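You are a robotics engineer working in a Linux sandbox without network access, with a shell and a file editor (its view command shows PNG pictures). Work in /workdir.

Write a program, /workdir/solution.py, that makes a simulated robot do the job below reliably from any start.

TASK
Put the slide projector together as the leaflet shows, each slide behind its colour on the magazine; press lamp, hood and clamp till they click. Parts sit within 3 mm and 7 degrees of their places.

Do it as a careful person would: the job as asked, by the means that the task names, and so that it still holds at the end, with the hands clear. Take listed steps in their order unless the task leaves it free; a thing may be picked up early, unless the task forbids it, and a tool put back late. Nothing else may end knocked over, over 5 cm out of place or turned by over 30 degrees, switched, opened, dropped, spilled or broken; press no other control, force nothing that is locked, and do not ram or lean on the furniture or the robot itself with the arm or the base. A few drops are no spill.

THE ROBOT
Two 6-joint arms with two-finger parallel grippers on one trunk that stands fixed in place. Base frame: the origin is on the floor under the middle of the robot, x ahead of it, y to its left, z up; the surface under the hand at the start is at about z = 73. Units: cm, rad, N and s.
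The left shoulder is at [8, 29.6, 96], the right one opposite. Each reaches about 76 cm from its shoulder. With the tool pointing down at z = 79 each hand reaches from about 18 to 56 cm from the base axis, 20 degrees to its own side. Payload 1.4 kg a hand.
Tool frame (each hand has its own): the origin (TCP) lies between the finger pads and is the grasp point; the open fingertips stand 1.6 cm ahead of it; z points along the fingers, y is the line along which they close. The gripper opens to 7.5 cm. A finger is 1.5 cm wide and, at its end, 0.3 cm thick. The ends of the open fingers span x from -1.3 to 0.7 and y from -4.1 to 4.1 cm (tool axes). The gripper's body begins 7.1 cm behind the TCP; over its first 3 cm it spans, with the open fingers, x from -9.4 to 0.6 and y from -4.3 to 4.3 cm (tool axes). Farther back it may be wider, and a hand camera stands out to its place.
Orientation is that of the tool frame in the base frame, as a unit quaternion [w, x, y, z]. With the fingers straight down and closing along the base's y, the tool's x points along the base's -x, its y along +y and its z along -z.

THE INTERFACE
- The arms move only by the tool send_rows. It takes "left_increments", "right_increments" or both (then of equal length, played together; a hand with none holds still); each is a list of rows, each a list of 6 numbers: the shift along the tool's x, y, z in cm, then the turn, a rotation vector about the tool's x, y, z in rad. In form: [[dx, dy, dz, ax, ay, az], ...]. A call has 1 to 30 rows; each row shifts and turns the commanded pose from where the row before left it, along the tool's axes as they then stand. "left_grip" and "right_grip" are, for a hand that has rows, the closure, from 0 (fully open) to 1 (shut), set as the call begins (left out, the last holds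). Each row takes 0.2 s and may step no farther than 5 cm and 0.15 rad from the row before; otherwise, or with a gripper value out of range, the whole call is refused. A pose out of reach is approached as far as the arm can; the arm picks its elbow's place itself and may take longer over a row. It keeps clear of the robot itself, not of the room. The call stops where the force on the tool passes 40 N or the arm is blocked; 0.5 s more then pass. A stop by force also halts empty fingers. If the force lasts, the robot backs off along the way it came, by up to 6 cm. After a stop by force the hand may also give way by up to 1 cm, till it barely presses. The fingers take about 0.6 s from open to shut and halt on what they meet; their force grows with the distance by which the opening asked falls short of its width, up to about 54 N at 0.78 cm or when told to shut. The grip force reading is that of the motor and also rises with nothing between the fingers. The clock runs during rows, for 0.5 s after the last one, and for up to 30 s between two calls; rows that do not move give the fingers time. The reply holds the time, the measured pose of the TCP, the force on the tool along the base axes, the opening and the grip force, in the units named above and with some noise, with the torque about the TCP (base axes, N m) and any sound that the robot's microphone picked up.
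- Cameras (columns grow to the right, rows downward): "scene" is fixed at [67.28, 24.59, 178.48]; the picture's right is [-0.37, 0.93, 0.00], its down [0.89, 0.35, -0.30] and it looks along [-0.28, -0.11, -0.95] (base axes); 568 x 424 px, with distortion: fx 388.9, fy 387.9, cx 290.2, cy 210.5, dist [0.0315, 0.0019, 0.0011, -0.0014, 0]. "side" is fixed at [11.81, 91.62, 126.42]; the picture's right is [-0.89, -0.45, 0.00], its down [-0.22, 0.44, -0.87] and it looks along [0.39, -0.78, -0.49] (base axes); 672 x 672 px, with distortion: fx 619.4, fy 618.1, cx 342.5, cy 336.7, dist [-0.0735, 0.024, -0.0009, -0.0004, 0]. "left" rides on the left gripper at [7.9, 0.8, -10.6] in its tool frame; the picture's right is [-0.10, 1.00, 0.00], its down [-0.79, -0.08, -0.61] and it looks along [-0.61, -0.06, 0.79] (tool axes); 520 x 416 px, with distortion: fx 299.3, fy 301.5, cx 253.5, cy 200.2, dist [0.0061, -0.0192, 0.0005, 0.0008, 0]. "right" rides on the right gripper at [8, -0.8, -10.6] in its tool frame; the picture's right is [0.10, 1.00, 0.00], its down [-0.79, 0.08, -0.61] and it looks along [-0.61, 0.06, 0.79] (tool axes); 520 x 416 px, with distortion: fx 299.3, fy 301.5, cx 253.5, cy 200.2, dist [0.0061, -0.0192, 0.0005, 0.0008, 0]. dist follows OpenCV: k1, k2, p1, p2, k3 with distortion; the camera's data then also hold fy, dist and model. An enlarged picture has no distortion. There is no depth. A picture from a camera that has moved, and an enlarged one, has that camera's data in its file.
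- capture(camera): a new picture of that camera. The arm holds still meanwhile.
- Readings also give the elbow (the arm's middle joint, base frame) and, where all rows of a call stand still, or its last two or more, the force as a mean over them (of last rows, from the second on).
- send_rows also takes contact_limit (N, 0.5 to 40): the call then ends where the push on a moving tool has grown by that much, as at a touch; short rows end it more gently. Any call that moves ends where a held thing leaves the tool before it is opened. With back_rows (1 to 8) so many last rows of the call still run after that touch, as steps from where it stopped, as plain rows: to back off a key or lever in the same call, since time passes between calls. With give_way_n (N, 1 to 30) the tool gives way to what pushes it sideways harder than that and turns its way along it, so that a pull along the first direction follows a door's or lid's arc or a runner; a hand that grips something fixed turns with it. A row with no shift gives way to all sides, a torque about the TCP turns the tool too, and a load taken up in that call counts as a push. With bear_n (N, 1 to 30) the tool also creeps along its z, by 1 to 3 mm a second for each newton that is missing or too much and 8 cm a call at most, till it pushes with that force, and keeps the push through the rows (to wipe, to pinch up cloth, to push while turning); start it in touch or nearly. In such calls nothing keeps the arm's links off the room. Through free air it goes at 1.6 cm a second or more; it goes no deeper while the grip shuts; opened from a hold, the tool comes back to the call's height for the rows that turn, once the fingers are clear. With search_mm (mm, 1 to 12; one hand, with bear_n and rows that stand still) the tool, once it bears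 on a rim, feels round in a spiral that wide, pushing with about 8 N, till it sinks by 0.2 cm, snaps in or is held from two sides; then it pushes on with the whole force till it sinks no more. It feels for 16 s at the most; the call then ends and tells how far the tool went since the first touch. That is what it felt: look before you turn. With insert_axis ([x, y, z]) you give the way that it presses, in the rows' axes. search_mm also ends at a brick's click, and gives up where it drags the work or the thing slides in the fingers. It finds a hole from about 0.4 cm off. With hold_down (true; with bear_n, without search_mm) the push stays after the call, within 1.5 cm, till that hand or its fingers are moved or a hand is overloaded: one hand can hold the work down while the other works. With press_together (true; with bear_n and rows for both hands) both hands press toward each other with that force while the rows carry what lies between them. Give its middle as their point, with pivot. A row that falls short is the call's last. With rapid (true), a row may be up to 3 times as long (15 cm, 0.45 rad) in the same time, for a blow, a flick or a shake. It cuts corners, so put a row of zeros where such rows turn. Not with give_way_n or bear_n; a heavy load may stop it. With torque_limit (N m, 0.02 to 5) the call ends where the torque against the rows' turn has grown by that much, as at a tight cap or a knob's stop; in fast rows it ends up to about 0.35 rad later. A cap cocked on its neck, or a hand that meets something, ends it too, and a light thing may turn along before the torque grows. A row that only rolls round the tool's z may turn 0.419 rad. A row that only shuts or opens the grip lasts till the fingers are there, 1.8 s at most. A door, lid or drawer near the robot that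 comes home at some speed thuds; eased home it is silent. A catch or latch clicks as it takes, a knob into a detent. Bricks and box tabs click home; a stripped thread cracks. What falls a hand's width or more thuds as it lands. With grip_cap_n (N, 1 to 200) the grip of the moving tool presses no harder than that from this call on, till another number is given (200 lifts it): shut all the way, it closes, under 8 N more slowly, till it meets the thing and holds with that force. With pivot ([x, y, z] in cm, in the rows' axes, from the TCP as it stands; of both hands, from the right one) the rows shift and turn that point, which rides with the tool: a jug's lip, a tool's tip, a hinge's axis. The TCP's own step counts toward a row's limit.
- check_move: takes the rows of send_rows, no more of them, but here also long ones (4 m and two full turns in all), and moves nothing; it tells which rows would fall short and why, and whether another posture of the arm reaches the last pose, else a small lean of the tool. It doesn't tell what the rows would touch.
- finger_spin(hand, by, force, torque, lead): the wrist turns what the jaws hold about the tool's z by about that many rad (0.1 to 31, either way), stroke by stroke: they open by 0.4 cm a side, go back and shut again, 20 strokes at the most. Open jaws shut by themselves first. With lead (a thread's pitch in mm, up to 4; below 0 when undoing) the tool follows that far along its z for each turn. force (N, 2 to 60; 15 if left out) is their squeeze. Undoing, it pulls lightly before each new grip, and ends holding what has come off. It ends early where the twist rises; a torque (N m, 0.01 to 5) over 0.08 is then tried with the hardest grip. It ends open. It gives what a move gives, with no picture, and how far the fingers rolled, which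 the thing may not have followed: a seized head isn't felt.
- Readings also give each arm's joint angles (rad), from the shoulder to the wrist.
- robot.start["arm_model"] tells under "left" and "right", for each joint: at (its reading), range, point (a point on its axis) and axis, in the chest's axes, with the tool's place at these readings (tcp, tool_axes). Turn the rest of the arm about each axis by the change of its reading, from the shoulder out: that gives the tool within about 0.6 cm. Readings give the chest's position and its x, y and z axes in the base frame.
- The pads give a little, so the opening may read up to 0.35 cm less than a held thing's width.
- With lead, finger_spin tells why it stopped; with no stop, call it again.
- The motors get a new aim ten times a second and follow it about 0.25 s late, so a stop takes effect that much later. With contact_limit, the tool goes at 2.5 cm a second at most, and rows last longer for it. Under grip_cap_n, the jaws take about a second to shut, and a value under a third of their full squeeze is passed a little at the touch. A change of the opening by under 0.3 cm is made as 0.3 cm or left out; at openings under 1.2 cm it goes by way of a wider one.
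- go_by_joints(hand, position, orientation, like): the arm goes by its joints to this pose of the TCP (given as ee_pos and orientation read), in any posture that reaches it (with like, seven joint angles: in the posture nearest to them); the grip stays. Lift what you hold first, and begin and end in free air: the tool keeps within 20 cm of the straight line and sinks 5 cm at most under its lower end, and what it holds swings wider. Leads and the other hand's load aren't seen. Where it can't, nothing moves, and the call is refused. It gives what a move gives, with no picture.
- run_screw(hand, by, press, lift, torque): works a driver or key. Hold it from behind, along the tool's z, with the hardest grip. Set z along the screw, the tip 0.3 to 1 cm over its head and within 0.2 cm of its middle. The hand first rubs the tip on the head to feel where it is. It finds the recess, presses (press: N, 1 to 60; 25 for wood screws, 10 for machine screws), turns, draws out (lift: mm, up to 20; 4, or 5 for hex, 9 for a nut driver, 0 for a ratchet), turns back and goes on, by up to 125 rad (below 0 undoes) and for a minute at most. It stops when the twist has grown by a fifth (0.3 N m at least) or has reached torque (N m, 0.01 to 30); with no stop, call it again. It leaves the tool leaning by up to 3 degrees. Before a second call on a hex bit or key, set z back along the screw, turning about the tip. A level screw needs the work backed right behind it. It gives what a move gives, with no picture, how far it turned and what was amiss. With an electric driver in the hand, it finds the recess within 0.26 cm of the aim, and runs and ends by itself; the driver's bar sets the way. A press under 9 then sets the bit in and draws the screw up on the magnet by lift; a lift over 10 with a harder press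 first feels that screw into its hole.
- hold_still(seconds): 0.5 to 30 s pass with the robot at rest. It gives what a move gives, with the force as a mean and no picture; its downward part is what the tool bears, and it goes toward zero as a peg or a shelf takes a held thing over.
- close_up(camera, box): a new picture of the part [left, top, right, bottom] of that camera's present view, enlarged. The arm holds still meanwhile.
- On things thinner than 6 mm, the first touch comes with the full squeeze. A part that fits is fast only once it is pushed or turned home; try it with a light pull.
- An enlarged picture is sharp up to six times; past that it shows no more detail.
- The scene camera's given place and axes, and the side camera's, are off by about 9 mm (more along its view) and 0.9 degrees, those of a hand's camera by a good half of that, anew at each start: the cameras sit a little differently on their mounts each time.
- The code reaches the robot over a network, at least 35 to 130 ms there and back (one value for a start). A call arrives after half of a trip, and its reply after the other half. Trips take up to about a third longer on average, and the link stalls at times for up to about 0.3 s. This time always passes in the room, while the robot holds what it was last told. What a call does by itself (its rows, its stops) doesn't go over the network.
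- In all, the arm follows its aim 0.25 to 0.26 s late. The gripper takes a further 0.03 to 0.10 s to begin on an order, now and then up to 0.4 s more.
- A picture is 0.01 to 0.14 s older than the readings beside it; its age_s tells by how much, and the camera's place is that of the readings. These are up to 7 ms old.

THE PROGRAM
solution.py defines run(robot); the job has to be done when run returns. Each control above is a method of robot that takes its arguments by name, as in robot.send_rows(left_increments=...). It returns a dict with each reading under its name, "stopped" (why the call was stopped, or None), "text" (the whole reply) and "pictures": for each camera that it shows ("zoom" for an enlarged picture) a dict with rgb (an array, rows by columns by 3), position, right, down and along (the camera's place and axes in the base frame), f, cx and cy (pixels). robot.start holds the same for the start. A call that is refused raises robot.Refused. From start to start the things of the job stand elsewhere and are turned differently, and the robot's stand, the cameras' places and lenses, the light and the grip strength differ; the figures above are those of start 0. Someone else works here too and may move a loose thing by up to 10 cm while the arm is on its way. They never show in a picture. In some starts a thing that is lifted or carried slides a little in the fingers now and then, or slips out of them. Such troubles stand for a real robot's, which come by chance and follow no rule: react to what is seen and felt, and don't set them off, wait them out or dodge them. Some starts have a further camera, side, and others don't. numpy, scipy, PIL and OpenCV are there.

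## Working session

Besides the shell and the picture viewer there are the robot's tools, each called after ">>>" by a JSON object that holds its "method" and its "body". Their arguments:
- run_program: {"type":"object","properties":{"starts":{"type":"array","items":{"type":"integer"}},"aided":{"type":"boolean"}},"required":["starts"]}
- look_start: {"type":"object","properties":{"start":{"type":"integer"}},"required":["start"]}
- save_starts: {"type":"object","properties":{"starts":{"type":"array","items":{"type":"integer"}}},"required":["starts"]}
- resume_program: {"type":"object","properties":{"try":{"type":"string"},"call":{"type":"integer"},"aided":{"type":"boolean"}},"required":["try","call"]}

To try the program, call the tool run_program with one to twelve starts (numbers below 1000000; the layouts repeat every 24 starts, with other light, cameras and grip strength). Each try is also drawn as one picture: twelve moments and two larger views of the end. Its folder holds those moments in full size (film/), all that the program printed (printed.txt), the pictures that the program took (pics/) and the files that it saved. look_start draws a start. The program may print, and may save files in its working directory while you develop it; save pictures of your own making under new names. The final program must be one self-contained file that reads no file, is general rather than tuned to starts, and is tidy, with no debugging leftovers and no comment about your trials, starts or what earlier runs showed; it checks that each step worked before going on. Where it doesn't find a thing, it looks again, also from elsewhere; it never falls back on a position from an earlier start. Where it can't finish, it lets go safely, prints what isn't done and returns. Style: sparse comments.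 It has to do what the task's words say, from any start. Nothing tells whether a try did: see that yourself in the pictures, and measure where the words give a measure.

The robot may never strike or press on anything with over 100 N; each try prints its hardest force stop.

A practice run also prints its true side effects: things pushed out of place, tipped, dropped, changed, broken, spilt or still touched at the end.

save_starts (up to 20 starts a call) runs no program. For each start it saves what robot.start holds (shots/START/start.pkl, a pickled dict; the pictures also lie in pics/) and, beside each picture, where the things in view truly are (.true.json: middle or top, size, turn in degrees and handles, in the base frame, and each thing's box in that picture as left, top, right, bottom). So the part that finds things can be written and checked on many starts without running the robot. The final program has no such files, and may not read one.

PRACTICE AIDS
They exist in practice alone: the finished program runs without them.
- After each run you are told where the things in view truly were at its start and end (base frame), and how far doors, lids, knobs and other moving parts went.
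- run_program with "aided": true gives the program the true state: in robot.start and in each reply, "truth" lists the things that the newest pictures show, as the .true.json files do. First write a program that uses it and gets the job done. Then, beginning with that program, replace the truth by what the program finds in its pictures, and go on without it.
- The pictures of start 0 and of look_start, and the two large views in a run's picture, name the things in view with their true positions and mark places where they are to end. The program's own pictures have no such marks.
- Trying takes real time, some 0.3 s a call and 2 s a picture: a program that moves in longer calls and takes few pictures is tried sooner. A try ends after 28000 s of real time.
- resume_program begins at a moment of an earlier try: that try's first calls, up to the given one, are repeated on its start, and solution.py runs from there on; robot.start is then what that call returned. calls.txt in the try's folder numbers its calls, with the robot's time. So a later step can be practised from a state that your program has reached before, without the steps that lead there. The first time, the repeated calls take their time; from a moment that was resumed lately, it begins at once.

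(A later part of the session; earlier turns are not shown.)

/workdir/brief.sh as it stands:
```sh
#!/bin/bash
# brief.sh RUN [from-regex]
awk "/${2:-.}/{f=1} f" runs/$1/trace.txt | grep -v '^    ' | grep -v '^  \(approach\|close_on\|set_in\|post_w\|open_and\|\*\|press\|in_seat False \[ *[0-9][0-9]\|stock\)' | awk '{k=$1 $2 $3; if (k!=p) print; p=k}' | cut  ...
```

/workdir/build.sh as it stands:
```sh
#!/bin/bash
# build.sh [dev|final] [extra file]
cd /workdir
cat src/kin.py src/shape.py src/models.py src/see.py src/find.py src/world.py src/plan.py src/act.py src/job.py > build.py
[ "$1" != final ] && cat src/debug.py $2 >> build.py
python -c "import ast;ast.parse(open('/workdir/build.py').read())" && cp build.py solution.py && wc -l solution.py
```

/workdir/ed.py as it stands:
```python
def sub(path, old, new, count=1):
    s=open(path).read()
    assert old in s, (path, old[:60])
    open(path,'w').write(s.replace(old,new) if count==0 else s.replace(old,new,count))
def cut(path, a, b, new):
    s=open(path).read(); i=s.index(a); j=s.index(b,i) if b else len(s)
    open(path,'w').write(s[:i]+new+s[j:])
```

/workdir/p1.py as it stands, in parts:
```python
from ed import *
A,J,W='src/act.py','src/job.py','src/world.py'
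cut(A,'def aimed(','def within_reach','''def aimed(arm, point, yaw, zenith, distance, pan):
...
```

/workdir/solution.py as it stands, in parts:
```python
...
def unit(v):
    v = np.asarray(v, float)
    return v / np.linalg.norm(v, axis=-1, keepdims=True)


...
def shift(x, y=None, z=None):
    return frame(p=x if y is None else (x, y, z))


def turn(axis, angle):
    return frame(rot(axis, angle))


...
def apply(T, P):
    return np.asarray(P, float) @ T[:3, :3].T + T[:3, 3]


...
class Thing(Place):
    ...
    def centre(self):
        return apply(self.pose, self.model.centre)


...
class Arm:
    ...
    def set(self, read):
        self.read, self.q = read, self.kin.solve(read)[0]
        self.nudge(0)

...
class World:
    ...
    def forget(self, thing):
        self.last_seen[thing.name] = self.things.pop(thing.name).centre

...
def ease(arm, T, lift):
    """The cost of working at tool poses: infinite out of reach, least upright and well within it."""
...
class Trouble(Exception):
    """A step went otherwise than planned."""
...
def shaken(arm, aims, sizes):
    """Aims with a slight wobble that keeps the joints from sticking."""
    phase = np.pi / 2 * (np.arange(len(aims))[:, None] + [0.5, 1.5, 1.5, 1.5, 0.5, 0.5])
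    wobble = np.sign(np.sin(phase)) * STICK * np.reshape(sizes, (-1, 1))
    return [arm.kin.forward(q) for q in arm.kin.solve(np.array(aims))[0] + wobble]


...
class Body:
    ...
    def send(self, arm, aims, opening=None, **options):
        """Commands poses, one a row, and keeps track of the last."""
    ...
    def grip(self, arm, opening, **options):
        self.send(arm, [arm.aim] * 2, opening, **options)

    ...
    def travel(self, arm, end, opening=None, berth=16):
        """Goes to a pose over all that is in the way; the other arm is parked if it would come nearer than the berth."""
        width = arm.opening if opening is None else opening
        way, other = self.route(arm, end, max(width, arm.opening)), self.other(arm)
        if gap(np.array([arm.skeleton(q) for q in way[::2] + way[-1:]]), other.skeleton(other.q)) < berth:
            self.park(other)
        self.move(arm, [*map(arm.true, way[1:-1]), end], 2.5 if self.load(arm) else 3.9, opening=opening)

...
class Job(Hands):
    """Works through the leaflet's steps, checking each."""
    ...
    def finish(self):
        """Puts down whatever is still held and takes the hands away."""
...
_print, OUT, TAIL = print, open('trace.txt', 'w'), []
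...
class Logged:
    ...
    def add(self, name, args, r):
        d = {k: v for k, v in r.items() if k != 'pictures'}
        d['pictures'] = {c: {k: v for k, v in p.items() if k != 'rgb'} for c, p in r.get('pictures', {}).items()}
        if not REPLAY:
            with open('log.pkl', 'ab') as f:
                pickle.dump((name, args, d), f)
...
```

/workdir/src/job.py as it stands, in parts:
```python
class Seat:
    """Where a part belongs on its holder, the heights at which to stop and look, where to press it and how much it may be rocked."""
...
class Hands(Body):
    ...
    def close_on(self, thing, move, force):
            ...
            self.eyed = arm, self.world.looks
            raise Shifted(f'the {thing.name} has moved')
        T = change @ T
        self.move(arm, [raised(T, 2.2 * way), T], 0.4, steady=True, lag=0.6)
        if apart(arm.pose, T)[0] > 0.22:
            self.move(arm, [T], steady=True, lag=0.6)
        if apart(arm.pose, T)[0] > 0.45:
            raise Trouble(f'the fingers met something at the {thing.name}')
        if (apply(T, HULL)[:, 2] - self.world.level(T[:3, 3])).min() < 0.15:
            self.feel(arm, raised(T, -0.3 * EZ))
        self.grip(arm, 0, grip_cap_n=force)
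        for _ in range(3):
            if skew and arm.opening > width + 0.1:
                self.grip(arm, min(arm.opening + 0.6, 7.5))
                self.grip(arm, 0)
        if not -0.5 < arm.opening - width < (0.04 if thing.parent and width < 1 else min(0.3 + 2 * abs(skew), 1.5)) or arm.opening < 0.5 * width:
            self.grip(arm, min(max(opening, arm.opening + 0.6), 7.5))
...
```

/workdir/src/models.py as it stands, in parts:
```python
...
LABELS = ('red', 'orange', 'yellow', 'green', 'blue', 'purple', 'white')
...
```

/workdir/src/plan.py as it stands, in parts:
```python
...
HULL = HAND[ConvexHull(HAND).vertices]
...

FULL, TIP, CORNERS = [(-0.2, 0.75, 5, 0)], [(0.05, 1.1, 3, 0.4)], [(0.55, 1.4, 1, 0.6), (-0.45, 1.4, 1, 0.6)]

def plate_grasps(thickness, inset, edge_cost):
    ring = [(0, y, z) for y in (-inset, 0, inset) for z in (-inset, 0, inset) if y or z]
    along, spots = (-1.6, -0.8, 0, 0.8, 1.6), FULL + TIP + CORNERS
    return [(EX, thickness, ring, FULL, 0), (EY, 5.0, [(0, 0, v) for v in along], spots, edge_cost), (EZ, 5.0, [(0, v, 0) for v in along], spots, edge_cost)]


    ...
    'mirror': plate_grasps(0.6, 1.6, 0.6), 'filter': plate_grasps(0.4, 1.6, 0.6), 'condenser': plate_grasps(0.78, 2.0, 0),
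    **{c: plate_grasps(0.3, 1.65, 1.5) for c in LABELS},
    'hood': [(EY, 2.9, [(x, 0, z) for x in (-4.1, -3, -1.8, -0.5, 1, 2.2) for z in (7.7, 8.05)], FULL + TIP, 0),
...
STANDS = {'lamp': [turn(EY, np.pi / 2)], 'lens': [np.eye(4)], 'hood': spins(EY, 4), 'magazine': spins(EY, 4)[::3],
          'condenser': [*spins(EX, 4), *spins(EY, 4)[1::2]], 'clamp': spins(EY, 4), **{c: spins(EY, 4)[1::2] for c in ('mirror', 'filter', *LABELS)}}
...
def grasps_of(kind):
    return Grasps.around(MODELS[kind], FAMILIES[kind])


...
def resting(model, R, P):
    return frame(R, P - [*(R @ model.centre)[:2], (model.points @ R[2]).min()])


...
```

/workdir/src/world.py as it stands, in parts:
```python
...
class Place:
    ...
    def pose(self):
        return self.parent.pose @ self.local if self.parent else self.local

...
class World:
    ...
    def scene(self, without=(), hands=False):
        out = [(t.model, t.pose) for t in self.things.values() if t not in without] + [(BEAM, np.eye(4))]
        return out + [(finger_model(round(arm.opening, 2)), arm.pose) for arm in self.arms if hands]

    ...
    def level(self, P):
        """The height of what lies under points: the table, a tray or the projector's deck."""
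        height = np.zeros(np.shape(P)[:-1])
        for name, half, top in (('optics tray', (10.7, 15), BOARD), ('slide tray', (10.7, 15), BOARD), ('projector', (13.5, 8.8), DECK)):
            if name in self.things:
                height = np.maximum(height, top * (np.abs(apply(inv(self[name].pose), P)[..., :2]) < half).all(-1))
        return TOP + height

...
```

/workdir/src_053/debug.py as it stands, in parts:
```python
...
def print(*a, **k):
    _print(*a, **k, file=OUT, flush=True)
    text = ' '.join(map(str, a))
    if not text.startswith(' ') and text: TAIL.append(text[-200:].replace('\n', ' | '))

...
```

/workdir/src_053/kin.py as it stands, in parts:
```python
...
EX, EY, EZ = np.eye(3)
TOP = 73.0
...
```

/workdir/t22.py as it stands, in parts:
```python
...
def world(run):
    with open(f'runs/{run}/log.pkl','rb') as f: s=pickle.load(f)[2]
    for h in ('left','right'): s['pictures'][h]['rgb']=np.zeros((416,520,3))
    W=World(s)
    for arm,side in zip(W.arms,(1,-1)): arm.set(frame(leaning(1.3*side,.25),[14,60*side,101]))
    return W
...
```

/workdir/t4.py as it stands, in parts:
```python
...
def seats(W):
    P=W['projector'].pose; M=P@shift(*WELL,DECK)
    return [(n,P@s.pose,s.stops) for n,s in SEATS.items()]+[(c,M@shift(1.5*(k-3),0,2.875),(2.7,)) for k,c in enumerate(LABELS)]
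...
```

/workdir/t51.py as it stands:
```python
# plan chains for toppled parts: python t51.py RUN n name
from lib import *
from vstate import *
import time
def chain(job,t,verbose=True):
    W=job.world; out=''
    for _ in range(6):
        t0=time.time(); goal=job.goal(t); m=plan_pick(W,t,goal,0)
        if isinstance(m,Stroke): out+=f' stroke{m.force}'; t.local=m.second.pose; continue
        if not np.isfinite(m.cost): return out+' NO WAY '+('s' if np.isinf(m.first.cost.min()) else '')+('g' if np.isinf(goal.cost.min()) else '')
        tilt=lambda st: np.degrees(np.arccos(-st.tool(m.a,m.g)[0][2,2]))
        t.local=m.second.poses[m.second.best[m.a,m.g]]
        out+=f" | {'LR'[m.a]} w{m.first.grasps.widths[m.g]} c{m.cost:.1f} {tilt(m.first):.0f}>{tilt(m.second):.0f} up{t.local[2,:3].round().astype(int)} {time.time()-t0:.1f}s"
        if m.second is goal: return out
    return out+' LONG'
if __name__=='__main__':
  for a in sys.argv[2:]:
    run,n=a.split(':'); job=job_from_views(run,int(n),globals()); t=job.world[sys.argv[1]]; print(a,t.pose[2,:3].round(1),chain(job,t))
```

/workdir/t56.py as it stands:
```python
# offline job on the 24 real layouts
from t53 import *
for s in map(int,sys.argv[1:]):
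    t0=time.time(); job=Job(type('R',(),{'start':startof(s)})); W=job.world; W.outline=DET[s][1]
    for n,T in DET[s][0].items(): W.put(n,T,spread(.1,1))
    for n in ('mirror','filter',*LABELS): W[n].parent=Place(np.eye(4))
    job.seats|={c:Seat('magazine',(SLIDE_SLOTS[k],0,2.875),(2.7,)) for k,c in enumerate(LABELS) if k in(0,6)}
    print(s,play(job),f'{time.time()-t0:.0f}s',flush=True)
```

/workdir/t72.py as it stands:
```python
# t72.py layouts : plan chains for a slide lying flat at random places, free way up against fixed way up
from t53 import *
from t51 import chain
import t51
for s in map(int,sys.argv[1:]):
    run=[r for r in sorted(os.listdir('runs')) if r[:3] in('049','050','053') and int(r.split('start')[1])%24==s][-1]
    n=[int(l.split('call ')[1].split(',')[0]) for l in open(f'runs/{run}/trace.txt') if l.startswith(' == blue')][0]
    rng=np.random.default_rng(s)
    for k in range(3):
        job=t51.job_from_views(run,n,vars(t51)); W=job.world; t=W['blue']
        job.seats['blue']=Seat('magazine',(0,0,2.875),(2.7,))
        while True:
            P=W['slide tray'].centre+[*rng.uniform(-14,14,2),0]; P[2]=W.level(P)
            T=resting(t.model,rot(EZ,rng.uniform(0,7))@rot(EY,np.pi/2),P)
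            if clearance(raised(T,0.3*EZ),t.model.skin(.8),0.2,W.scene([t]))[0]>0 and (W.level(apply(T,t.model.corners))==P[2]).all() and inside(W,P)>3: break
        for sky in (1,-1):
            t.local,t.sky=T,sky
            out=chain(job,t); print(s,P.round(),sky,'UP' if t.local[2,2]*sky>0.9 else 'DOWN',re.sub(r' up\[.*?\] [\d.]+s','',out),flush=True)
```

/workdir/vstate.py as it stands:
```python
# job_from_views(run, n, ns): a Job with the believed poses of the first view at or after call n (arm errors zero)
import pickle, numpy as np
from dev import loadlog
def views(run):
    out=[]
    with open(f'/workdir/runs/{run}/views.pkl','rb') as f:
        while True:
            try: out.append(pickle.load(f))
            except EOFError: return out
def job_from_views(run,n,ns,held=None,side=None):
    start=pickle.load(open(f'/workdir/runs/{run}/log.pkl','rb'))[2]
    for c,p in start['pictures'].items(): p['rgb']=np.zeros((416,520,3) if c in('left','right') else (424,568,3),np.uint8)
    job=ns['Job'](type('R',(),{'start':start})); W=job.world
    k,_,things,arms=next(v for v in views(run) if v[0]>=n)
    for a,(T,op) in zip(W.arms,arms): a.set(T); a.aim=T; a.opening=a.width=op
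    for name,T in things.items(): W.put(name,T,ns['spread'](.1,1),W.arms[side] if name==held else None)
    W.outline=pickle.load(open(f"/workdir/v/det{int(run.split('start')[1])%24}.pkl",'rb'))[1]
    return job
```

```bash
cd /workdir; export OMP_NUM_THREADS=1 OPENBLAS_NUM_THREADS=1; cat > t76.py <<'E'
from t53 import *
import t51
run='053_start215'
n=[int(l.split('call ')[1].split(',')[0]) for l in open(f'runs/{run}/trace.txt') if l.startswith(' == blue')][0]
job=t51.job_from_views(run,n,vars(t51)); W=job.world; t=W['blue']; job.seats['blue']=Seat('magazine',(0,0,2.875),(2.7,))
G=grasps_of('blue'); scene=W.scene([t]); arms=W.arms
for k in ('slide tray','optics tray'): print(W[k].pose[2])
T=resting(t.model,STANDS['blue'][0][:3,:3],np.array([40,0,TOP]))@G.poses
room=(T[:,2,:3]@HULL.T).min(1)+T[:,2,3]-TOP; tilt=np.degrees(np.arccos(np.abs(G.poses[:,0,2]).clip(0,1))).round()*np.sign(T[:,2,0])
ok=(room>-0.1)&(T[:,2,2]<-0.3)
for a in np.unique(tilt[ok]): k=ok&(tilt==a); print(a,{float(r):float(G.costs[k&(room.round(2)==r)].min().round(1)) for r in np.unique(room[k].round(2))})
E
python t76.py; grep -n "drop \|close_on\|set_in\|GAVE\|not \|slid" runs/051_start17/trace.txt | grep -v "^[0-9]*:    " | sed -n '/drop red/,$p' | cut -c1-150 | head -50
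```

```text
[ 0.001 -0.     1.    73.005]
[-0.003  0.     1.    72.982]
-53.0 {-0.05: 2.4}
-52.0 {-0.05: 2.5}
-45.0 {-0.05: 2.4}
-38.0 {-0.05: 2.5}
-30.0 {-0.04: 2.4}
-23.0 {-0.04: 2.4}
-22.0 {-0.04: 2.4}
-15.0 {-0.02: 2.4}
-8.0 {-0.01: 2.3}
0.0 {0.01: 2.3}
8.0 {-0.01: 2.3}
15.0 {-0.02: 2.3}
22.0 {-0.04: 2.3}
23.0 {-0.04: 2.3}
30.0 {-0.04: 2.3}
38.0 {-0.05: 2.2}
1138: drop red [38. -9. 86.] [-0. -0.  1.] 837
1144:  *slide tra 0.72/566/c0 d=0.00,0.0
1155:  close_on (call 849)
1165:  set_in (call 857)
1197:  close_on (call 876)
1206: drop white [41. -2. 87.] [-0.1 -0.   1. ] 885
1212:  *slide tra 0.69/569/c3 d=0.15,0.1
1227:  close_on (call 900)
1236:  set_in (call 907)
1265:  close_on (call 925)
1274:  set_in (call 933)
1309:  close_on (call 954)
1317: drop blue [ 37. -20.  84.] [-0. -0.  1.] 962
1324:  *slide tra 0.75/584/c2 d=0.06,0.0
1351:  *slide tra 0.72/570/c4 d=6.79,6.6
1354:found slide tray[ 54.5 -17.   74.6] orange[ 43.4 -12.3  76.3] yellow[ 43.8 -15.2  76.3] purple[ 44.8 -24.2  76.3] blue[ 44.5 -20.8  74.1] missing
1375:  *slide tra 0.69/591/c2 d=2.98,8.4
1378:found slide tray[ 55.1 -20.   74.6] orange[ 43.4 -16.9  76.3] yellow[ 44.2 -19.8  76.3] purple[ 46.5 -28.5  76.3] blue[ 45.6 -25.3  74. ] missing
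1402:  *slide tra 0.67/594/c5 d=7.67,4.7
1405:found slide tray[ 62.3 -17.2  74.6] orange[ 50.4 -15.1  76.3] yellow[ 51.4 -18.   76.3] purple[ 54.4 -26.4  76.3] blue[ 53.3 -23.3  74. ] missing
1426:  *slide tra 0.66/613/c1 d=2.32,6.9
1429:found slide tray[ 63.2 -19.4  74.6] orange[ 51.1 -18.7  76.3] yellow[ 52.5 -21.4  76.3] purple[ 56.5 -29.4  76.2] blue[ 55.2 -27.4  73.9] missing
1455:  *slide tra 0.66/631/c2 d=4.62,6.0
1458:found slide tray[ 58.6 -19.7  74.6] orange[ 46.7 -17.8  76.2] yellow[ 47.7 -20.6  76.2] purple[ 50.9 -29.   76.2] blue[ 49.9 -26.3  74. ] missing
1467:  close_on (call 1087)
1477:  set_in (call 1095)
1498:  *slide tra 0.68/624/c0 d=0.01,0.0
1511:  *slide tra 0.67/636/c0 d=0.01,0.0
1529:  close_on (call 1143)
1540:  set_in (call 1152)
1565:  close_on (call 1167)
1575:  set_in (call 1175)
1610:  close_on (call 1197)
1618: drop yellow [ 48. -21.  87.] [-0. -0.  1.] 1205
1625:  *slide tra 0.67/640/c0 d=0.01,0.0
1637:  close_on (call 1219)
1647:  set_in (call 1227)
1673:  close_on (call 1243)
1684:  set_in (call 1252)
1718:  close_on (call 1273)
1727:  set_in (call 1281)
1759:  close_on (call 1300)
1768:  set_in (call 1308)
```

```bash
cd /workdir; export OMP_NUM_THREADS=1 OPENBLAS_NUM_THREADS=1; grep -n "CORNERS" src/*.py | cut -c1-60; python - <<'E'
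from ed import *
cut('src/plan.py','FULL, TIP, CORNERS =','    return [(EX, thickness, ring','''FULL, TIP = [(-0.2, 0.75, 5, 0)], [(0.05, 1.1, 3, 0.4)]


def plate_grasps(thickness, inset, edge_cost, bite=0.15):
    ring = [(0, y, z) for y in (-inset, 0, inset) for z in (-inset, 0, inset) if y or z]
    along, spots = (-1.6, -0.8, 0, 0.8, 1.6), FULL + TIP + [(x, 1.55 - bite, 1, 0.6) for x in (0.7 - bite, bite - 0.6)]
''')
sub('src/plan.py','plate_grasps(0.3, 1.65, 1.5)','plate_grasps(0.3, 1.65, 1.5, 0.07)')
sub('src/job.py',"self.world.level(T[:3, 3])).min() < 0.15:","self.world.level(T[:3, 3])).min() < (0.3 if thing.kind in LABELS else 0.15):")
E
(python t72.py 0 3 5 20 22 > v/o1.txt 2>&1 &) ; timeout 560 python t72.py 6 7 11 13 23 > v/o2.txt 2>&1; sleep 5; cat v/o1.txt v/o2.txt | grep -v "arccos" | cut -c1-170
```

```text
src/plan.py:115:FULL, TIP, CORNERS = [(-0.2, 0.75, 5, 0)], [
src/plan.py:120:    along, spots = (-1.6, -0.8, 0, 0.8, 1.6)
0 [ 52. -18.  74.] 1 UP  | R w5.0 c9.8 0>0 | R w5.0 c4.3 37>52
0 [ 52. -18.  74.] -1 UP  | R w5.0 c8.6 45>45 | R w0.3 c0.6 15>15
0 [51. -6. 74.] 1 UP  | R w5.0 c10.0 15>15 | R w5.0 c4.3 30>60
0 [51. -6. 74.] -1 UP  | R w5.0 c10.1 15>15 | R w5.0 c4.3 30>60
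0 [ 51. -15.  74.] 1 UP  | R w5.0 c9.9 0>0 | R w5.0 c4.3 37>52
0 [ 51. -15.  74.] -1 UP  | R w5.0 c8.6 45>45 | R w0.3 c0.6 15>15
3 [ 47. -16.  74.] 1 UP  | R w5.0 c4.3 30>60
3 [ 47. -16.  74.] -1 UP  | R w5.0 c9.8 0>0 | R w5.0 c4.3 30>60
3 [ 55. -24.  74.] 1 UP  | R w5.0 c9.7 38>52 | L w0.3 c1.8 30>60
3 [ 55. -24.  74.] -1 UP  | R w5.0 c9.7 8>8 | R w5.0 c4.2 38>52
3 [ 59. -21.  74.] 1 UP  | R w5.0 c8.8 45>45 | R w0.3 c0.8 15>15
3 [ 59. -21.  74.] -1 UP  | R w5.0 c10.0 15>15 | R w5.0 c4.2 38>52
5 [ 68. -24.  74.] 1 UP  | R w5.0 c8.9 45>45 | R w0.3 c1.0 22>22
5 [ 68. -24.  74.] -1 UP  | R w5.0 c13.7 37>37 | R w5.0 c6.7 23>67
5 [ 67. -26.  74.] 1 UP  | R w5.0 c12.3 38>38 | R w5.0 c5.7 22>67
5 [ 67. -26.  74.] -1 UP  | R w5.0 c5.5 38>52
5 [ 64. -22.  74.] 1 UP  | R w5.0 c11.2 38>38 | R w5.0 c4.4 30>60
5 [ 64. -22.  74.] -1 UP  | R w5.0 c8.9 45>45 | R w0.3 c1.0 22>22
20 [ 54. -32.  74.] 1 UP  | R w5.0 c9.5 8>8 | R w5.0 c4.0 30>60
20 [ 54. -32.  74.] -1 UP  | R w5.0 c4.6 45>45
20 [ 52. -25.  74.] 1 UP  | R w5.0 c9.4 0>0 | R w5.0 c4.0 30>60
20 [ 52. -25.  74.] -1 UP  | R w5.0 c4.7 23>67
20 [ 56. -24.  74.] 1 UP  | R w5.0 c9.7 15>15 | R w5.0 c4.0 30>60
20 [ 56. -24.  74.] -1 UP  | R w5.0 c9.9 15>15 | R w5.0 c4.3 45>45
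22 [ 63. -30.  74.] 1 UP  | R w5.0 c11.8 30>30 | R w5.0 c5.0 30>60
22 [ 63. -30.  74.] -1 UP  | R w5.0 c9.5 53>37 | R w0.3 c0.8 7>7
22 [ 60. -26.  74.] 1 UP  | R w5.0 c12.0 30>30 | R w5.0 c5.0 30>60
22 [ 60. -26.  74.] -1 UP  | R w5.0 c10.4 30>30 | R w5.0 c4.2 30>60
22 [ 58. -34.  74.] 1 UP  | R w5.0 c11.0 15>15 | R w5.0 c5.0 30>60
22 [ 58. -34.  74.] -1 UP  | R w5.0 c10.4 15>15 | R w5.0 c4.2 30>60
6 [ 56. -27.  74.] 1 UP  | R w5.0 c9.6 8>8 | R w5.0 c4.1 30>60
6 [ 56. -27.  74.] -1 UP  | R w5.0 c9.7 8>8 | R w5.0 c4.1 30>60
6 [ 59. -27.  74.] 1 UP  | R w5.0 c9.8 15>15 | R w5.0 c4.1 30>60
6 [ 59. -27.  74.] -1 UP  | R w5.0 c10.1 15>15 | R w5.0 c4.4 23>67
6 [ 64. -24.  74.] 1 UP  | R w5.0 c6.0 52>37
6 [ 64. -24.  74.] -1 UP  | R w5.0 c10.6 30>30 | R w5.0 c4.4 23>67
7 [ 52. -29.  74.] 1 UP  | R w5.0 c9.0 45>45 | R w0.3 c1.0 22>22
7 [ 52. -29.  74.] -1 UP  | R w5.0 c11.2 45>45 | R w0.3 c1.0 22>22
7 [ 57. -10.  73.] 1 UP  | R w5.0 c15.2 8>8 | R w5.0 c9.0 45>45 | R w0.3 c1.0 22>22
7 [ 57. -10.  73.] -1 UP  | R w5.0 c8.9 45>45 | R w0.3 c1.0 22>22
7 [ 53. -31.  74.] 1 UP  | R w5.0 c14.4 0>0 | R w5.0 c9.0 45>45 | R w0.3 c1.0 22>22
7 [ 53. -31.  74.] -1 UP  | R w5.0 c9.0 45>45 | R w0.3 c1.0 22>22
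11 [ 51. -31.  74.] 1 UP  | R w5.0 c8.7 45>45 | R w0.3 c1.1 30>30
11 [ 51. -31.  74.] -1 UP  | R w5.0 c9.4 nan>0 | R w5.0 c4.0 30>60
11 [ 52. -34.  74.] 1 UP  | R w5.0 c9.5 0>0 | R w5.0 c4.2 37>52
11 [ 52. -34.  74.] -1 UP  | R w5.0 c4.1 30>60
11 [ 43. -25.  74.] 1 UP  | R w5.0 c9.5 0>0 | R w5.0 c4.0 30>60
11 [ 43. -25.  74.] -1 UP  | R w5.0 c9.0 38>52 | R w0.3 c1.1 30>30
13 [ 52. -28.  74.] 1 UP  | R w5.0 c15.3 0>0 | R w5.0 c9.7 52>37 | R w5.0 c2.1 15>15
13 [ 52. -28.  74.] -1 UP  | R w5.0 c10.0 53>37 | R w5.0 c2.1 15>15
13 [ 56. -27.  74.] 1 UP  | R w5.0 c15.4 8>8 | R w5.0 c9.7 52>37 | R w5.0 c2.1 15>15
13 [ 56. -27.  74.] -1 UP  | R w5.0 c11.9 45>45 | R w5.0 c2.1 15>15
13 [ 61. -33.  74.] 1 UP  | R w5.0 c16.5 23>23 | R w5.0 c10.0 52>37 | R w5.0 c2.1 15>15
13 [ 61. -33.  74.] -1 UP  | R w5.0 c10.0 53>37 | R w5.0 c2.1 15>15
23 [ 54. -19.  74.] 1 UP  | L w5.0 c9.4 45>45 | L w0.3 c0.9 0>0
23 [ 54. -19.  74.] -1 UP  | R w5.0 c10.0 0>0 | R w5.0 c4.3 38>53
23 [ 51. -15.  74.] 1 UP  | R w5.0 c4.7 30>60
23 [ 51. -15.  74.] -1 UP  | R w5.0 c10.0 8>8 | R w5.0 c4.3 30>60
23 [58. -9. 74.] 1 UP  | R w5.0 c11.3 23>23 | R w5.0 c4.3 37>53
23 [58. -9. 74.] -1 UP  | R w5.0 c10.7 23>23 | R w5.0 c4.3 30>60
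```

```bash
cd /workdir; export OMP_NUM_THREADS=1 OPENBLAS_NUM_THREADS=1; (python t56.py $(seq 0 11) > v/o1.txt 2>&1 &) ; timeout 570 python t56.py $(seq 12 23) > v/o2.txt 2>&1; sleep 3; pgrep -f t56.py; cat v/o1.txt v/o2.txt > v/t56_b.txt; wc -l v/t56_?.txt; head -c 700 v/t56_a.txt
```

```text
  24 v/t56_a.txt
  24 v/t56_b.txt
  48 total
0  lamp:pull[-11   0],6,1, 18s
1  lamp:pull[-9  0],1, hood:~3, clam:8,4,1, 19s
2  15s
3  lamp:pull[-9  2],5,1, clam:9,4,0, 24s
4  lamp:pull[-8 -2],5,1, clam:11,8,1, 26s
5  lamp:pull[-11  -2],5,1, hood:~14,5,0, 18s
6  lamp:pull[-9 -2],5,1, clam:10,5,1, 34s
7  lamp:pull[-6  4],5,1, clam:11,5,2, 19s
8  8s
9  lamp:pull[-8 -4],3, 11s
10  lamp:pull[-11  -4],6,1, 18s
11  lamp:pull[-8  2],5,1, 16s
12  14s
13  lamp:pull[-7 -4],5,1, clam:15,7,5,1, 58s
14  lamp:pull[-6 -4],3, clam:11,6,1, 21s
15  11s
16  lamp:pull[-9 -2],5,1, hood:~8, 14s
17  lamp:pull[-9  0],4,1, 10s
18  lamp:pull[-11   0],2, hood:~9, clam:8,4,0, 22s
19  17s
20  lamp:pull[-7 -2],5,1, 19s
21  lamp:pull[-7  0],8,4, hood:~5, clam:10,6,1,
```

```bash
cd /workdir; diff <(sed 's/ [0-9]*s$//' v/t56_a.txt) <(sed 's/ [0-9]*s$//' v/t56_b.txt); cat > d3.py <<'E'

DROP = ['red', 'white', 'blue', 'purple']
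_deliver = Job.deliver
def deliver(self, thing):
    if thing.name in DROP:
        DROP.remove(thing.name)
        arm, rng = thing.parent, np.random.default_rng(int(self.robot.start['pictures']['scene']['rgb'].sum()) + len(DROP))
        tray = self.world['slide tray'].pose
        for k in range(300):
            P = apply(tray, [rng.uniform(-8, 6), rng.uniform(-3, 4), rng.uniform(5, 7 + k / 40)])
            T = shift(P) @ turn(unit(rng.normal(size=3)), 0.3) @ shift(-thing.centre) @ arm.pose
            if np.isfinite(ease(arm, T[None], 0)[0]) and self.room(arm, [T], min(arm.opening + 2, 7.5))[0] > 1.4:
                with suppress(NoWay):
                    self.travel(arm, T); break
        print(' drop', thing.name, thing.centre.round(), thing.pose[2, :3].round(1), LOG.n)
        self.grip(arm, min(arm.opening + 2, 7.5)); self.send(arm, shaken(arm, [arm.aim] * 8, [4] * 7 + [0])); self.world.forget(thing)
        raise Trouble(' dropped')
    print('  sky', thing.name, round(thing.sky, 2))
    return _deliver(self, thing)
Job.deliver = deliver
_fit = Job.fit_parts
GAVE_UP = set()
def fit_parts(self):
    while True:
        self.done |= GAVE_UP
        try: return _fit(self)
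        except Stuck as e:
            name = next(name for name in self.seats if name not in self.done)
            print('GAVE UP', e, LOG.n); GAVE_UP.add(name); self.finish()
            if name == 'magazine': raise
Job.fit_parts = fit_parts
_run2 = run
def run(robot):
    global _print
    say, _print = _print, lambda *a, **k: say(*a, **k) if 'file' in k else None
    _run2(robot)
    say(*[t for t in TAIL if t.startswith(('GAVE', 'Traceback', 'cpu')) or 'Error' in t], sep='\n')
E
./build.sh dev d3.py
```

```text
2848 solution.py
```

>>> {"method": "run_program", "body": {"starts": [2,7,13,22,23,8]}}

```text
start 2: the program ran to its end; ended at 1550 s after 726 calls; force stops 0; side effects: none; picture: runs/054_start2/film.png
truly, at the start (base frame, cm): slide projector middle [46.5, -2.1, 77.8], turned -92.0 degrees; lamp mirror middle [33.0, 31.9, 76.3], turned -89.0 degrees; condenser middle [44.6, 26.5, 76.3], turned 40.0 degrees; heat filter middle [33.4, 16.9, 76.3], turned -89.0 degrees; condenser middle [39.4, 22.8, 76.3], turned -172.0 degrees; projection lens middle [53.8, -29.6, 76.3], turned -94.0 degrees; slide magazine middle [43.5, -33.1, 75.1], turned -94.0 degrees; green slide middle [33.6, -32.0, 76.3], turned -94.0 degrees; red slide middle [34.3, -23.0, 76.3], turned -94.0 degrees; white slide middle [32.9, -41.0, 76.3], turned -94.0 degrees; blue slide middle [33.4, -35.0, 76.3], turned -94.0 degrees; yellow slide middle [33.8, -29.0, 76.3], turned -94.0 degrees; purple slide middle [33.1, -38.0, 76.3], turned -94.0 degrees; orange slide middle [34.1, -26.0, 76.3], turned -94.0 degrees; projector lamp middle [30.0, 4.7, 74.1], turned -95.0 degrees; lamp hood middle [57.6, 25.6, 78.1], turned 0.0 degrees
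truly, at the end (base frame, cm): slide projector middle [46.5, -2.1, 77.8], turned -92.0 degrees; lamp mirror middle [51.0, 8.7, 79.3], turned -92.0 degrees; condenser middle [50.6, -1.7, 79.3], turned 87.0 degrees; heat filter middle [50.7, 0.5, 79.3], turned -92.0 degrees; condenser middle [50.8, 2.7, 79.3], turned -92.0 degrees; projection lens middle [50.1, -11.3, 79.3], turned -92.0 degrees; slide magazine middle [41.7, -3.7, 77.3], turned -92.0 degrees; green slide middle [41.9, 1.5, 78.9], turned -92.0 degrees; red slide middle [41.9, 0.1, 78.9], turned -92.0 degrees; white slide middle [41.9, -1.4, 78.9], turned 88.0 degrees; blue slide middle [41.8, -2.9, 78.9], turned -92.0 degrees; yellow slide middle [41.7, -4.5, 78.9], turned -92.0 degrees; purple slide middle [41.7, -6.0, 78.9], turned -92.0 degrees; orange slide middle [41.6, -7.5, 78.9], turned -92.0 degrees; projector lamp middle [50.9, 5.8, 79.0], turned 49.0 degrees; lamp hood middle [50.8, 3.5, 80.3], turned -92.0 degrees
cpu 160 calls 726

start 7: the program ran to its end; ended at 2689 s after 1146 calls; force stops 0; side effects: none; picture: runs/054_start7/film.png
truly, at the start (base frame, cm): slide projector middle [55.7, 4.2, 77.8], turned -29.0 degrees; lamp mirror middle [45.1, 42.4, 76.3], turned -92.0 degrees; condenser middle [55.6, 42.6, 76.3], turned -33.0 degrees; heat filter middle [44.5, 27.4, 76.3], turned -92.0 degrees; condenser middle [53.0, 36.5, 76.3], turned -115.0 degrees; projection lens middle [63.6, -18.9, 76.3], turned -89.0 degrees; slide magazine middle [54.5, -20.7, 75.1], turned 89.0 degrees; green slide middle [43.7, -23.1, 76.3], turned -89.0 degrees; red slide middle [43.6, -14.1, 76.3], turned -89.0 degrees; white slide middle [43.9, -32.1, 76.3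], turned -89.0 degrees; blue slide middle [43.8, -26.1, 76.3], turned -89.0 degrees; yellow slide middle [43.7, -20.1, 76.3], turned -89.0 degrees; purple slide middle [43.8, -29.1, 76.3], turned -89.0 degrees; orange slide middle [43.7, -17.1, 76.3], turned -89.0 degrees; projector lamp middle [50.1, 29.5, 74.9], turned 33.0 degrees; lamp hood middle [69.3, 36.7, 78.1], turned -28.0 degrees
truly, at the end (base frame, cm): slide projector middle [52.1, 7.9, 77.8], turned -30.0 degrees; lamp mirror middle [44.6, 16.9, 79.3], turned -30.0 degrees; condenser middle [49.8, 13.9, 79.3], turned -30.0 degrees; heat filter middle [51.7, 12.7, 79.3], turned -30.0 degrees; condenser middle [53.6, 11.7, 79.3], turned 150.0 degrees; projection lens middle [62.0, 6.8, 79.3], turned -30.0 degrees; slide magazine middle [51.2, 2.8, 77.3], turned -30.0 degrees; green slide middle [46.6, 5.4, 78.9], turned -30.0 degrees; red slide middle [48.0, 4.7, 78.9], turned 150.0 degrees; white slide middle [49.3, 3.9, 78.9], turned 150.0 degrees; blue slide middle [50.5, 3.2, 78.9], turned 150.0 degrees; yellow slide middle [51.8, 2.5, 78.9], turned -30.0 degrees; purple slide middle [53.2, 1.7, 78.9], turned 150.0 degrees; orange slide middle [54.4, 0.9, 78.9], turned -30.0 degrees; projector lamp middle [47.1, 15.4, 79.0], turned 127.0 degrees; lamp hood middle [49.1, 14.3, 80.3], turned -30.0 degrees
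cpu 557 calls 1146

start 13: the program ran to its end; ended at 4839 s after 2046 calls; force stops 0; side effects: none; picture: runs/054_start13/film.png
truly, at the start (base frame, cm): slide projector middle [54.8, 0.6, 77.8], turned 24.0 degrees; lamp mirror middle [44.0, 37.5, 76.3], turned -90.0 degrees; condenser middle [46.3, 40.4, 76.3], turned -93.0 degrees; heat filter middle [44.0, 22.5, 76.3], turned -90.0 degrees; condenser middle [49.5, 31.8, 76.3], turned -103.0 degrees; projection lens middle [64.5, -10.1, 75.2], turned -7.0 degrees; slide magazine middle [54.0, -28.3, 75.1], turned -90.0 degrees; green slide middle [44.0, -28.0, 76.3], turned -90.0 degrees; red slide middle [44.0, -19.0, 76.3], turned -90.0 degrees; white slide middle [44.0, -37.0, 76.3], turned -90.0 degrees; blue slide middle [44.0, -31.0, 76.3], turned -90.0 degrees; yellow slide middle [44.0, -25.0, 76.3], turned -90.0 degrees; purple slide middle [44.0, -34.0, 76.3], turned -90.0 degrees; orange slide middle [44.0, -22.0, 76.3], turned -90.0 degrees; projector lamp middle [58.5, 14.4, 74.1], turned -31.0 degrees; lamp hood middle [65.7, 23.1, 78.1], turned 2.0 degrees
truly, at the end (base frame, cm): slide projector middle [50.7, -0.4, 77.8], turned 27.0 degrees; lamp mirror middle [39.1, -2.0, 79.3], turned 27.0 degrees; condenser middle [48.4, 2.8, 79.3], turned -152.0 degrees; heat filter middle [46.4, 1.8, 79.3], turned -153.0 degrees; condenser middle [44.4, 0.9, 79.3], turned -153.0 degrees; projection lens middle [56.8, 7.3, 79.3], turned 27.0 degrees; slide magazine middle [54.5, -3.9, 77.3], turned 27.0 degrees; green slide middle [49.9, -6.3, 78.9], turned 27.0 degrees; red slide middle [54.1, -28.5, 74.0], turned -85.0 degrees; white slide middle [52.5, -4.9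, 78.9], turned 27.0 degrees; blue slide middle [53.9, -4.2, 78.9], turned 27.0 degrees; yellow slide middle [55.2, -3.6, 78.9], turned 27.0 degrees; purple slide middle [56.5, -2.9, 78.9], turned -153.0 degrees; orange slide middle [57.9, -2.1, 78.9], turned 27.0 degrees; projector lamp middle [41.7, -0.6, 79.0], turned 164.0 degrees; lamp hood middle [43.7, 0.4, 80.3], turned 27.0 degrees
GAVE UP the clamp could not be fitted 866
GAVE UP the red could not be fitted 1511
cpu 1218 calls 2046

start 22: the program ran to its end; ended at 2041 s after 982 calls; force stops 0; side effects: none; picture: runs/054_start22/film.png
truly, at the start (base frame, cm): slide projector middle [62.5, 2.4, 77.8], turned -97.0 degrees; lamp mirror middle [49.0, 37.5, 76.3], turned -90.0 degrees; condenser middle [48.6, 43.6, 73.7], turned 6.0 degrees; heat filter middle [49.0, 22.5, 76.3], turned -90.0 degrees; condenser middle [61.1, 43.8, 73.8], turned 90.0 degrees; projection lens middle [77.8, -7.6, 75.2], turned 159.0 degrees; slide magazine middle [59.0, -28.3, 75.1], turned -90.0 degrees; green slide middle [49.0, -28.0, 76.3], turned -90.0 degrees; red slide middle [49.0, -19.0, 76.3], turned -90.0 degrees; white slide middle [49.0, -37.0, 76.3], turned -90.0 degrees; blue slide middle [49.0, -31.0, 76.3], turned -90.0 degrees; yellow slide middle [49.0, -25.0, 76.3], turned -90.0 degrees; purple slide middle [49.0, -34.0, 76.3], turned -90.0 degrees; orange slide middle [49.0, -22.0, 76.3], turned -90.0 degrees; projector lamp middle [51.6, 25.5, 74.9], turned 91.0 degrees; lamp hood middle [74.2, 30.6, 78.1], turned 42.0 degrees
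truly, at the end (base frame, cm): slide projector middle [48.7, 1.9, 77.8], turned -90.0 degrees; lamp mirror middle [52.6, 12.9, 79.3], turned -90.0 degrees; condenser middle [52.6, 2.5, 79.3], turned -90.0 degrees; heat filter middle [52.6, 4.7, 79.3], turned -89.0 degrees; condenser middle [52.6, 6.9, 79.3], turned 91.0 degrees; projection lens middle [52.7, -7.1, 79.3], turned -89.0 degrees; slide magazine middle [43.9, 0.1, 77.3], turned -90.0 degrees; green slide middle [43.9, 5.4, 78.9], turned -90.0 degrees; red slide middle [43.9, 3.9, 78.9], turned 91.0 degrees; white slide middle [43.9, 2.3, 78.9], turned -90.0 degrees; blue slide middle [43.9, 0.9, 78.9], turned 90.0 degrees; yellow slide middle [43.9, -0.7, 78.9], turned -90.0 degrees; purple slide middle [43.9, -2.2, 78.9], turned -90.0 degrees; orange slide middle [44.0, -3.6, 78.9], turned -90.0 degrees; projector lamp middle [52.6, 10.0, 79.0], turned -150.0 degrees; lamp hood middle [52.6, 7.7, 80.3], turned -90.0 degrees
cpu 252 calls 982

start 23: the program ran to its end; ended at 2032 s after 895 calls; force stops 0; side effects: none; picture: runs/054_start23/film.png
truly, at the start (base frame, cm): slide projector middle [55.0, 11.3, 77.8], turned -172.0 degrees; lamp mirror middle [44.7, 46.3, 76.3], turned -93.0 degrees; condenser middle [58.2, 37.1, 76.3], turned -164.0 degrees; heat filter middle [44.0, 31.3, 76.3], turned -93.0 degrees; condenser middle [54.0, 48.8, 76.3], turned 52.0 degrees; projection lens middle [64.2, -12.6, 76.3], turned -92.0 degrees; slide magazine middle [54.1, -16.4, 75.1], turned -92.0 degrees; green slide middle [44.1, -15.7, 76.3], turned -92.0 degrees; red slide middle [44.5, -6.7, 76.3], turned -92.0 degrees; white slide middle [43.8, -24.7, 76.3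], turned -92.0 degrees; blue slide middle [44.0, -18.7, 76.3], turned -92.0 degrees; yellow slide middle [44.2, -12.7, 76.3], turned -92.0 degrees; purple slide middle [43.9, -21.7, 76.3], turned -92.0 degrees; orange slide middle [44.4, -9.7, 76.3], turned -92.0 degrees; projector lamp middle [54.1, 33.3, 76.8], turned -93.0 degrees; lamp hood middle [66.4, 38.0, 78.1], turned 93.0 degrees
truly, at the end (base frame, cm): slide projector middle [48.1, 12.0, 77.8], turned -160.0 degrees; lamp mirror middle [59.8, 11.9, 79.3], turned -160.0 degrees; condenser middle [50.0, 8.4, 79.3], turned -160.0 degrees; heat filter middle [52.1, 9.2, 79.3], turned -160.0 degrees; condenser middle [54.2, 9.9, 79.3], turned 20.0 degrees; projection lens middle [41.0, 5.3, 79.3], turned -160.0 degrees; slide magazine middle [44.8, 15.9, 77.3], turned -161.0 degrees; green slide middle [49.9, 17.6, 78.9], turned -161.0 degrees; red slide middle [48.4, 17.2, 78.9], turned 19.0 degrees; white slide middle [47.0, 16.6, 78.9], turned 19.0 degrees; blue slide middle [45.6, 16.2, 78.9], turned -161.0 degrees; yellow slide middle [44.1, 15.7, 78.9], turned -161.0 degrees; purple slide middle [42.7, 15.2, 78.9], turned 19.0 degrees; orange slide middle [41.3, 14.7, 78.9], turned -161.0 degrees; projector lamp middle [57.1, 10.9, 79.0], turned -41.0 degrees; lamp hood middle [54.9, 10.2, 80.3], turned -160.0 degrees
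cpu 189 calls 895

start 8: the program ran to its end; ended at 1675 s after 810 calls; force stops 0; side effects: none; picture: runs/054_start8/film.png
truly, at the start (base frame, cm): slide projector middle [47.2, -3.9, 77.8], turned -93.0 degrees; lamp mirror middle [34.1, 33.7, 76.3], turned -89.0 degrees; condenser middle [33.1, 28.8, 76.3], turned 153.0 degrees; heat filter middle [34.3, 18.7, 76.3], turned -89.0 degrees; condenser middle [42.8, 26.6, 76.3], turned -166.0 degrees; projection lens middle [63.3, -22.3, 75.2], turned -88.0 degrees; slide magazine middle [45.0, -32.3, 75.1], turned -88.0 degrees; green slide middle [35.0, -32.3, 76.3], turned -88.0 degrees; red slide middle [34.7, -23.3, 76.3], turned -88.0 degrees; white slide middle [35.3, -41.3, 76.3], turned -88.0 degrees; blue slide middle [35.1, -35.3, 76.3], turned -88.0 degrees; yellow slide middle [34.9, -29.3, 76.3], turned -88.0 degrees; purple slide middle [35.2, -38.3, 76.3], turned -88.0 degrees; orange slide middle [34.8, -26.3, 76.3], turned -88.0 degrees; projector lamp middle [36.3, 13.7, 74.4], turned 19.0 degrees; lamp hood middle [58.2, 27.0, 78.1], turned 156.0 degrees
truly, at the end (base frame, cm): slide projector middle [47.2, -3.9, 77.8], turned -93.0 degrees; lamp mirror middle [51.7, 6.9, 79.3], turned -93.0 degrees; condenser middle [51.3, -3.5, 79.3], turned 87.0 degrees; heat filter middle [51.3, -1.3, 79.3], turned -92.0 degrees; condenser middle [51.4, 0.9, 79.3], turned -93.0 degrees; projection lens middle [50.9, -13.1, 79.3], turned -93.0 degrees; slide magazine middle [42.4, -5.5, 77.3], turned -93.0 degrees; green slide middle [42.7, -0.2, 78.9], turned -92.0 degrees; red slide middle [42.6, -1.7, 78.9], turned -93.0 degrees; white slide middle [42.5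, -3.2, 78.9], turned -93.0 degrees; blue slide middle [42.4, -4.7, 78.9], turned -93.0 degrees; yellow slide middle [42.4, -6.2, 78.9], turned -93.0 degrees; purple slide middle [42.3, -7.7, 78.9], turned -93.0 degrees; orange slide middle [42.2, -9.2, 78.9], turned -93.0 degrees; projector lamp middle [51.6, 4.0, 79.0], turned -76.0 degrees; lamp hood middle [51.5, 1.7, 80.3], turned -93.0 degrees
cpu 177 calls 810
```

```bash
cd /workdir; cp -r src src_054; ./brief.sh 054_start13 '== clamp' | awk '/== magazine/{exit} {print}' | cut -c1-170 | head -90
```

```text
 == clamp (call 337, t=713.7)
  plan_pick R g=2194 w=3.68 cost=11.03 skew=0 tilts 32>23 via [ 63.92 -28.41  75.  ] up [-1.  0.  0.] 6.7s
  sky clamp 0.0
  plan_place R g=0 w=3.67 cost=8.33 skew=0 tilts 0>22 via [ 63.92 -28.41  75.  ] up [-1.  0.  0.] 1.8s
  witness ok
  plan_pick R g=206 w=5.26 cost=6.54 skew=0 tilts 53>38 via [41. 14. 73.] up [0. 0. 1.] 1.4s
  sky clamp 0.0
  plan_place R g=0 w=5.13 cost=4.84 skew=0 tilts 0>35 via [ 59.  -36.   73.8] up [0. 0. 1.] 1.2s
  witness ok
  plan_pick R g=209 w=5.26 cost=4.99 skew=0 tilts 31>30 via [41. 14. 73.] up [0. 0. 1.] 1.3s
  sky clamp 0.0
  plan_place R g=0 w=5.17 cost=4.53 skew=0 tilts 0>30 via [ 59.  -36.   73.8] up [0. 0. 1.] 1.3s
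  witness ok
  plan_pick R g=211 w=5.26 cost=4.93 skew=0 tilts 23>23 via [41. 14. 73.] up [0. 0. 1.] 1.3s
  sky clamp 0.0
  plan_place R g=0 w=5.17 cost=4.57 skew=0 tilts 0>23 via [ 59.  -36.   73.8] up [0. 0. 1.] 1.4s
  witness ok
  plan_pick R g=211 w=5.26 cost=4.89 skew=0 tilts 23>23 via [41. 14. 73.] up [0. 0. 1.] 1.4s
  sky clamp 0.0
  plan_place R g=0 w=5.17 cost=4.54 skew=0 tilts 0>23 via [ 59.  -36.   73.8] up [0. 0. 1.] 1.4s
  witness ok
  plan_pick R g=211 w=5.26 cost=4.89 skew=0 tilts 23>23 via [41. 14. 73.] up [0. 0. 1.] 1.6s
  sky clamp 0.0
  plan_place R g=0 w=5.17 cost=4.54 skew=0 tilts 0>23 via [ 59.  -36.   73.8] up [0. 0. 1.] 1.5s
  witness ok
  plan_pick R g=211 w=5.26 cost=4.89 skew=0 tilts 23>23 via [41. 14. 73.] up [0. 0. 1.] 1.6s
  sky clamp 0.0
  plan_place R g=0 w=5.17 cost=4.53 skew=0 tilts 0>23 via [ 59.  -36.   73.8] up [0. 0. 1.] 1.5s
  witness ok
found missing []
  plan_pick R g=209 w=5.26 cost=4.97 skew=0 tilts 30>30 via [43. 14. 73.] up [0. 0. 1.] 1.5s
  sky clamp 0.0
  plan_place R g=0 w=5.17 cost=4.55 skew=0 tilts 0>30 via [ 59.  -36.   73.8] up [0. 0. 1.] 1.5s
  witness ok
  plan_pick R g=211 w=5.26 cost=5.04 skew=0 tilts 23>23 via [ 53. -14.  73.] up [0. 0. 1.] 1.5s
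  sky clamp 0.0
  plan_place R g=0 w=5.17 cost=4.55 skew=0 tilts 0>23 via [ 59.  -36.   73.8] up [0. 0. 1.] 1.4s
  witness ok
  plan_pick R g=211 w=5.26 cost=4.99 skew=0 tilts 23>23 via [ 53. -14.  73.] up [0. 0. 1.] 1.4s
  sky clamp 0.0
  plan_place R g=0 w=5.17 cost=4.51 skew=0 tilts 0>23 via [ 59.  -36.   73.8] up [0. 0. 1.] 1.4s
  witness ok
  plan_pick R g=211 w=5.26 cost=5.00 skew=0 tilts 23>23 via [ 53. -14.  73.] up [0. 0. 1.] 1.4s
  sky clamp 0.0
  plan_place R g=0 w=5.17 cost=4.51 skew=0 tilts 0>23 via [ 59.  -36.   73.8] up [0. 0. 1.] 1.2s
  witness ok
  plan_pick R g=211 w=5.26 cost=4.99 skew=0 tilts 23>23 via [ 53. -14.  73.] up [0. 0. 1.] 1.3s
  sky clamp 0.0
  plan_place R g=0 w=5.17 cost=4.50 skew=0 tilts 0>23 via [ 59.  -36.   73.8] up [0. 0. 1.] 1.3s
  witness ok
  plan_pick R g=211 w=5.26 cost=5.00 skew=0 tilts 23>23 via [ 53. -14.  73.] up [0. 0. 1.] 1.3s
  sky clamp 0.0
  plan_place R g=0 w=5.17 cost=4.51 skew=0 tilts 0>22 via [ 59.  -36.   73.8] up [0. 0. 1.] 1.2s
  witness ok
  plan_pick R g=211 w=5.26 cost=5.01 skew=0 tilts 23>23 via [ 53. -14.  73.] up [0. 0. 1.] 1.4s
  sky clamp 0.0
  plan_place R g=0 w=5.17 cost=4.50 skew=0 tilts 0>22 via [ 59.  -36.   73.8] up [0. 0. 1.] 1.4s
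  witness ok
  plan_pick R g=211 w=5.26 cost=5.01 skew=0 tilts 23>23 via [ 53. -14.  73.] up [0. 0. 1.] 1.5s
  sky clamp 0.0
  plan_place R g=0 w=5.17 cost=4.48 skew=0 tilts 0>23 via [ 59.  -36.   73.8] up [0. 0. 1.] 1.5s
  witness ok
found missing []
  plan_pick R g=211 w=5.26 cost=4.96 skew=0 tilts 22>23 via [ 53. -14.  73.] up [0. 0. 1.] 1.4s
  sky clamp 0.0
  plan_place R g=0 w=5.17 cost=4.49 skew=0 tilts 0>23 via [ 59.  -36.   73.8] up [0. 0. 1.] 1.4s
  witness ok
  plan_pick R g=209 w=5.26 cost=4.93 skew=0 tilts 30>30 via [43. 14. 73.] up [0. 0. 1.] 1.3s
  sky clamp 0.0
  plan_place R g=0 w=5.17 cost=4.55 skew=0 tilts 0>30 via [ 59.  -36.   73.8] up [0. 0. 1.] 1.4s
  witness ok
  plan_pick R g=209 w=5.26 cost=4.95 skew=0 tilts 30>30 via [43. 14. 73.] up [0. 0. 1.] 1.4s
  sky clamp 0.0
  plan_place R g=0 w=5.17 cost=4.59 skew=0 tilts 0>30 via [ 59.  -36.   73.8] up [0. 0. 1.] 1.5s
  witness ok
  plan_pick R g=209 w=5.26 cost=4.95 skew=0 tilts 30>30 via [43. 14. 73.] up [0. 0. 1.] 1.3s
  sky clamp 0.0
  plan_place R g=0 w=5.17 cost=4.60 skew=0 tilts 0>30 via [ 59.  -36.   73.8] up [0. 0. 1.] 1.4s
  witness ok
  plan_pick R g=209 w=5.26 cost=4.94 skew=0 tilts 30>30 via [43. 14. 73.] up [0. 0. 1.] 1.4s
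  sky clamp 0.0
  plan_place R g=0 w=5.17 cost=4.59 skew=0 tilts 0>30 via [ 59.  -36.   73.8] up [0. 0. 1.] 1.4s
  witness ok
  plan_pick R g=209 w=5.26 cost=4.95 skew=0 tilts 30>30 via [43. 14. 73.] up [0. 0. 1.] 1.3s
  sky clamp 0.0
  plan_place R g=0 w=5.17 cost=4.60 skew=0 tilts 0>30 via [ 59.  -36.   73.8] up [0. 0. 1.] 1.4s
  witness ok
  plan_pick R g=209 w=5.26 cost=4.95 skew=0 tilts 30>30 via [43. 14. 73.] up [0. 0. 1.] 1.4s
  sky clamp 0.0
  plan_place R g=0 w=5.17 cost=4.60 skew=0 tilts 0>30 via [ 59.  -36.   73.8] up [0. 0. 1.] 1.4s
```

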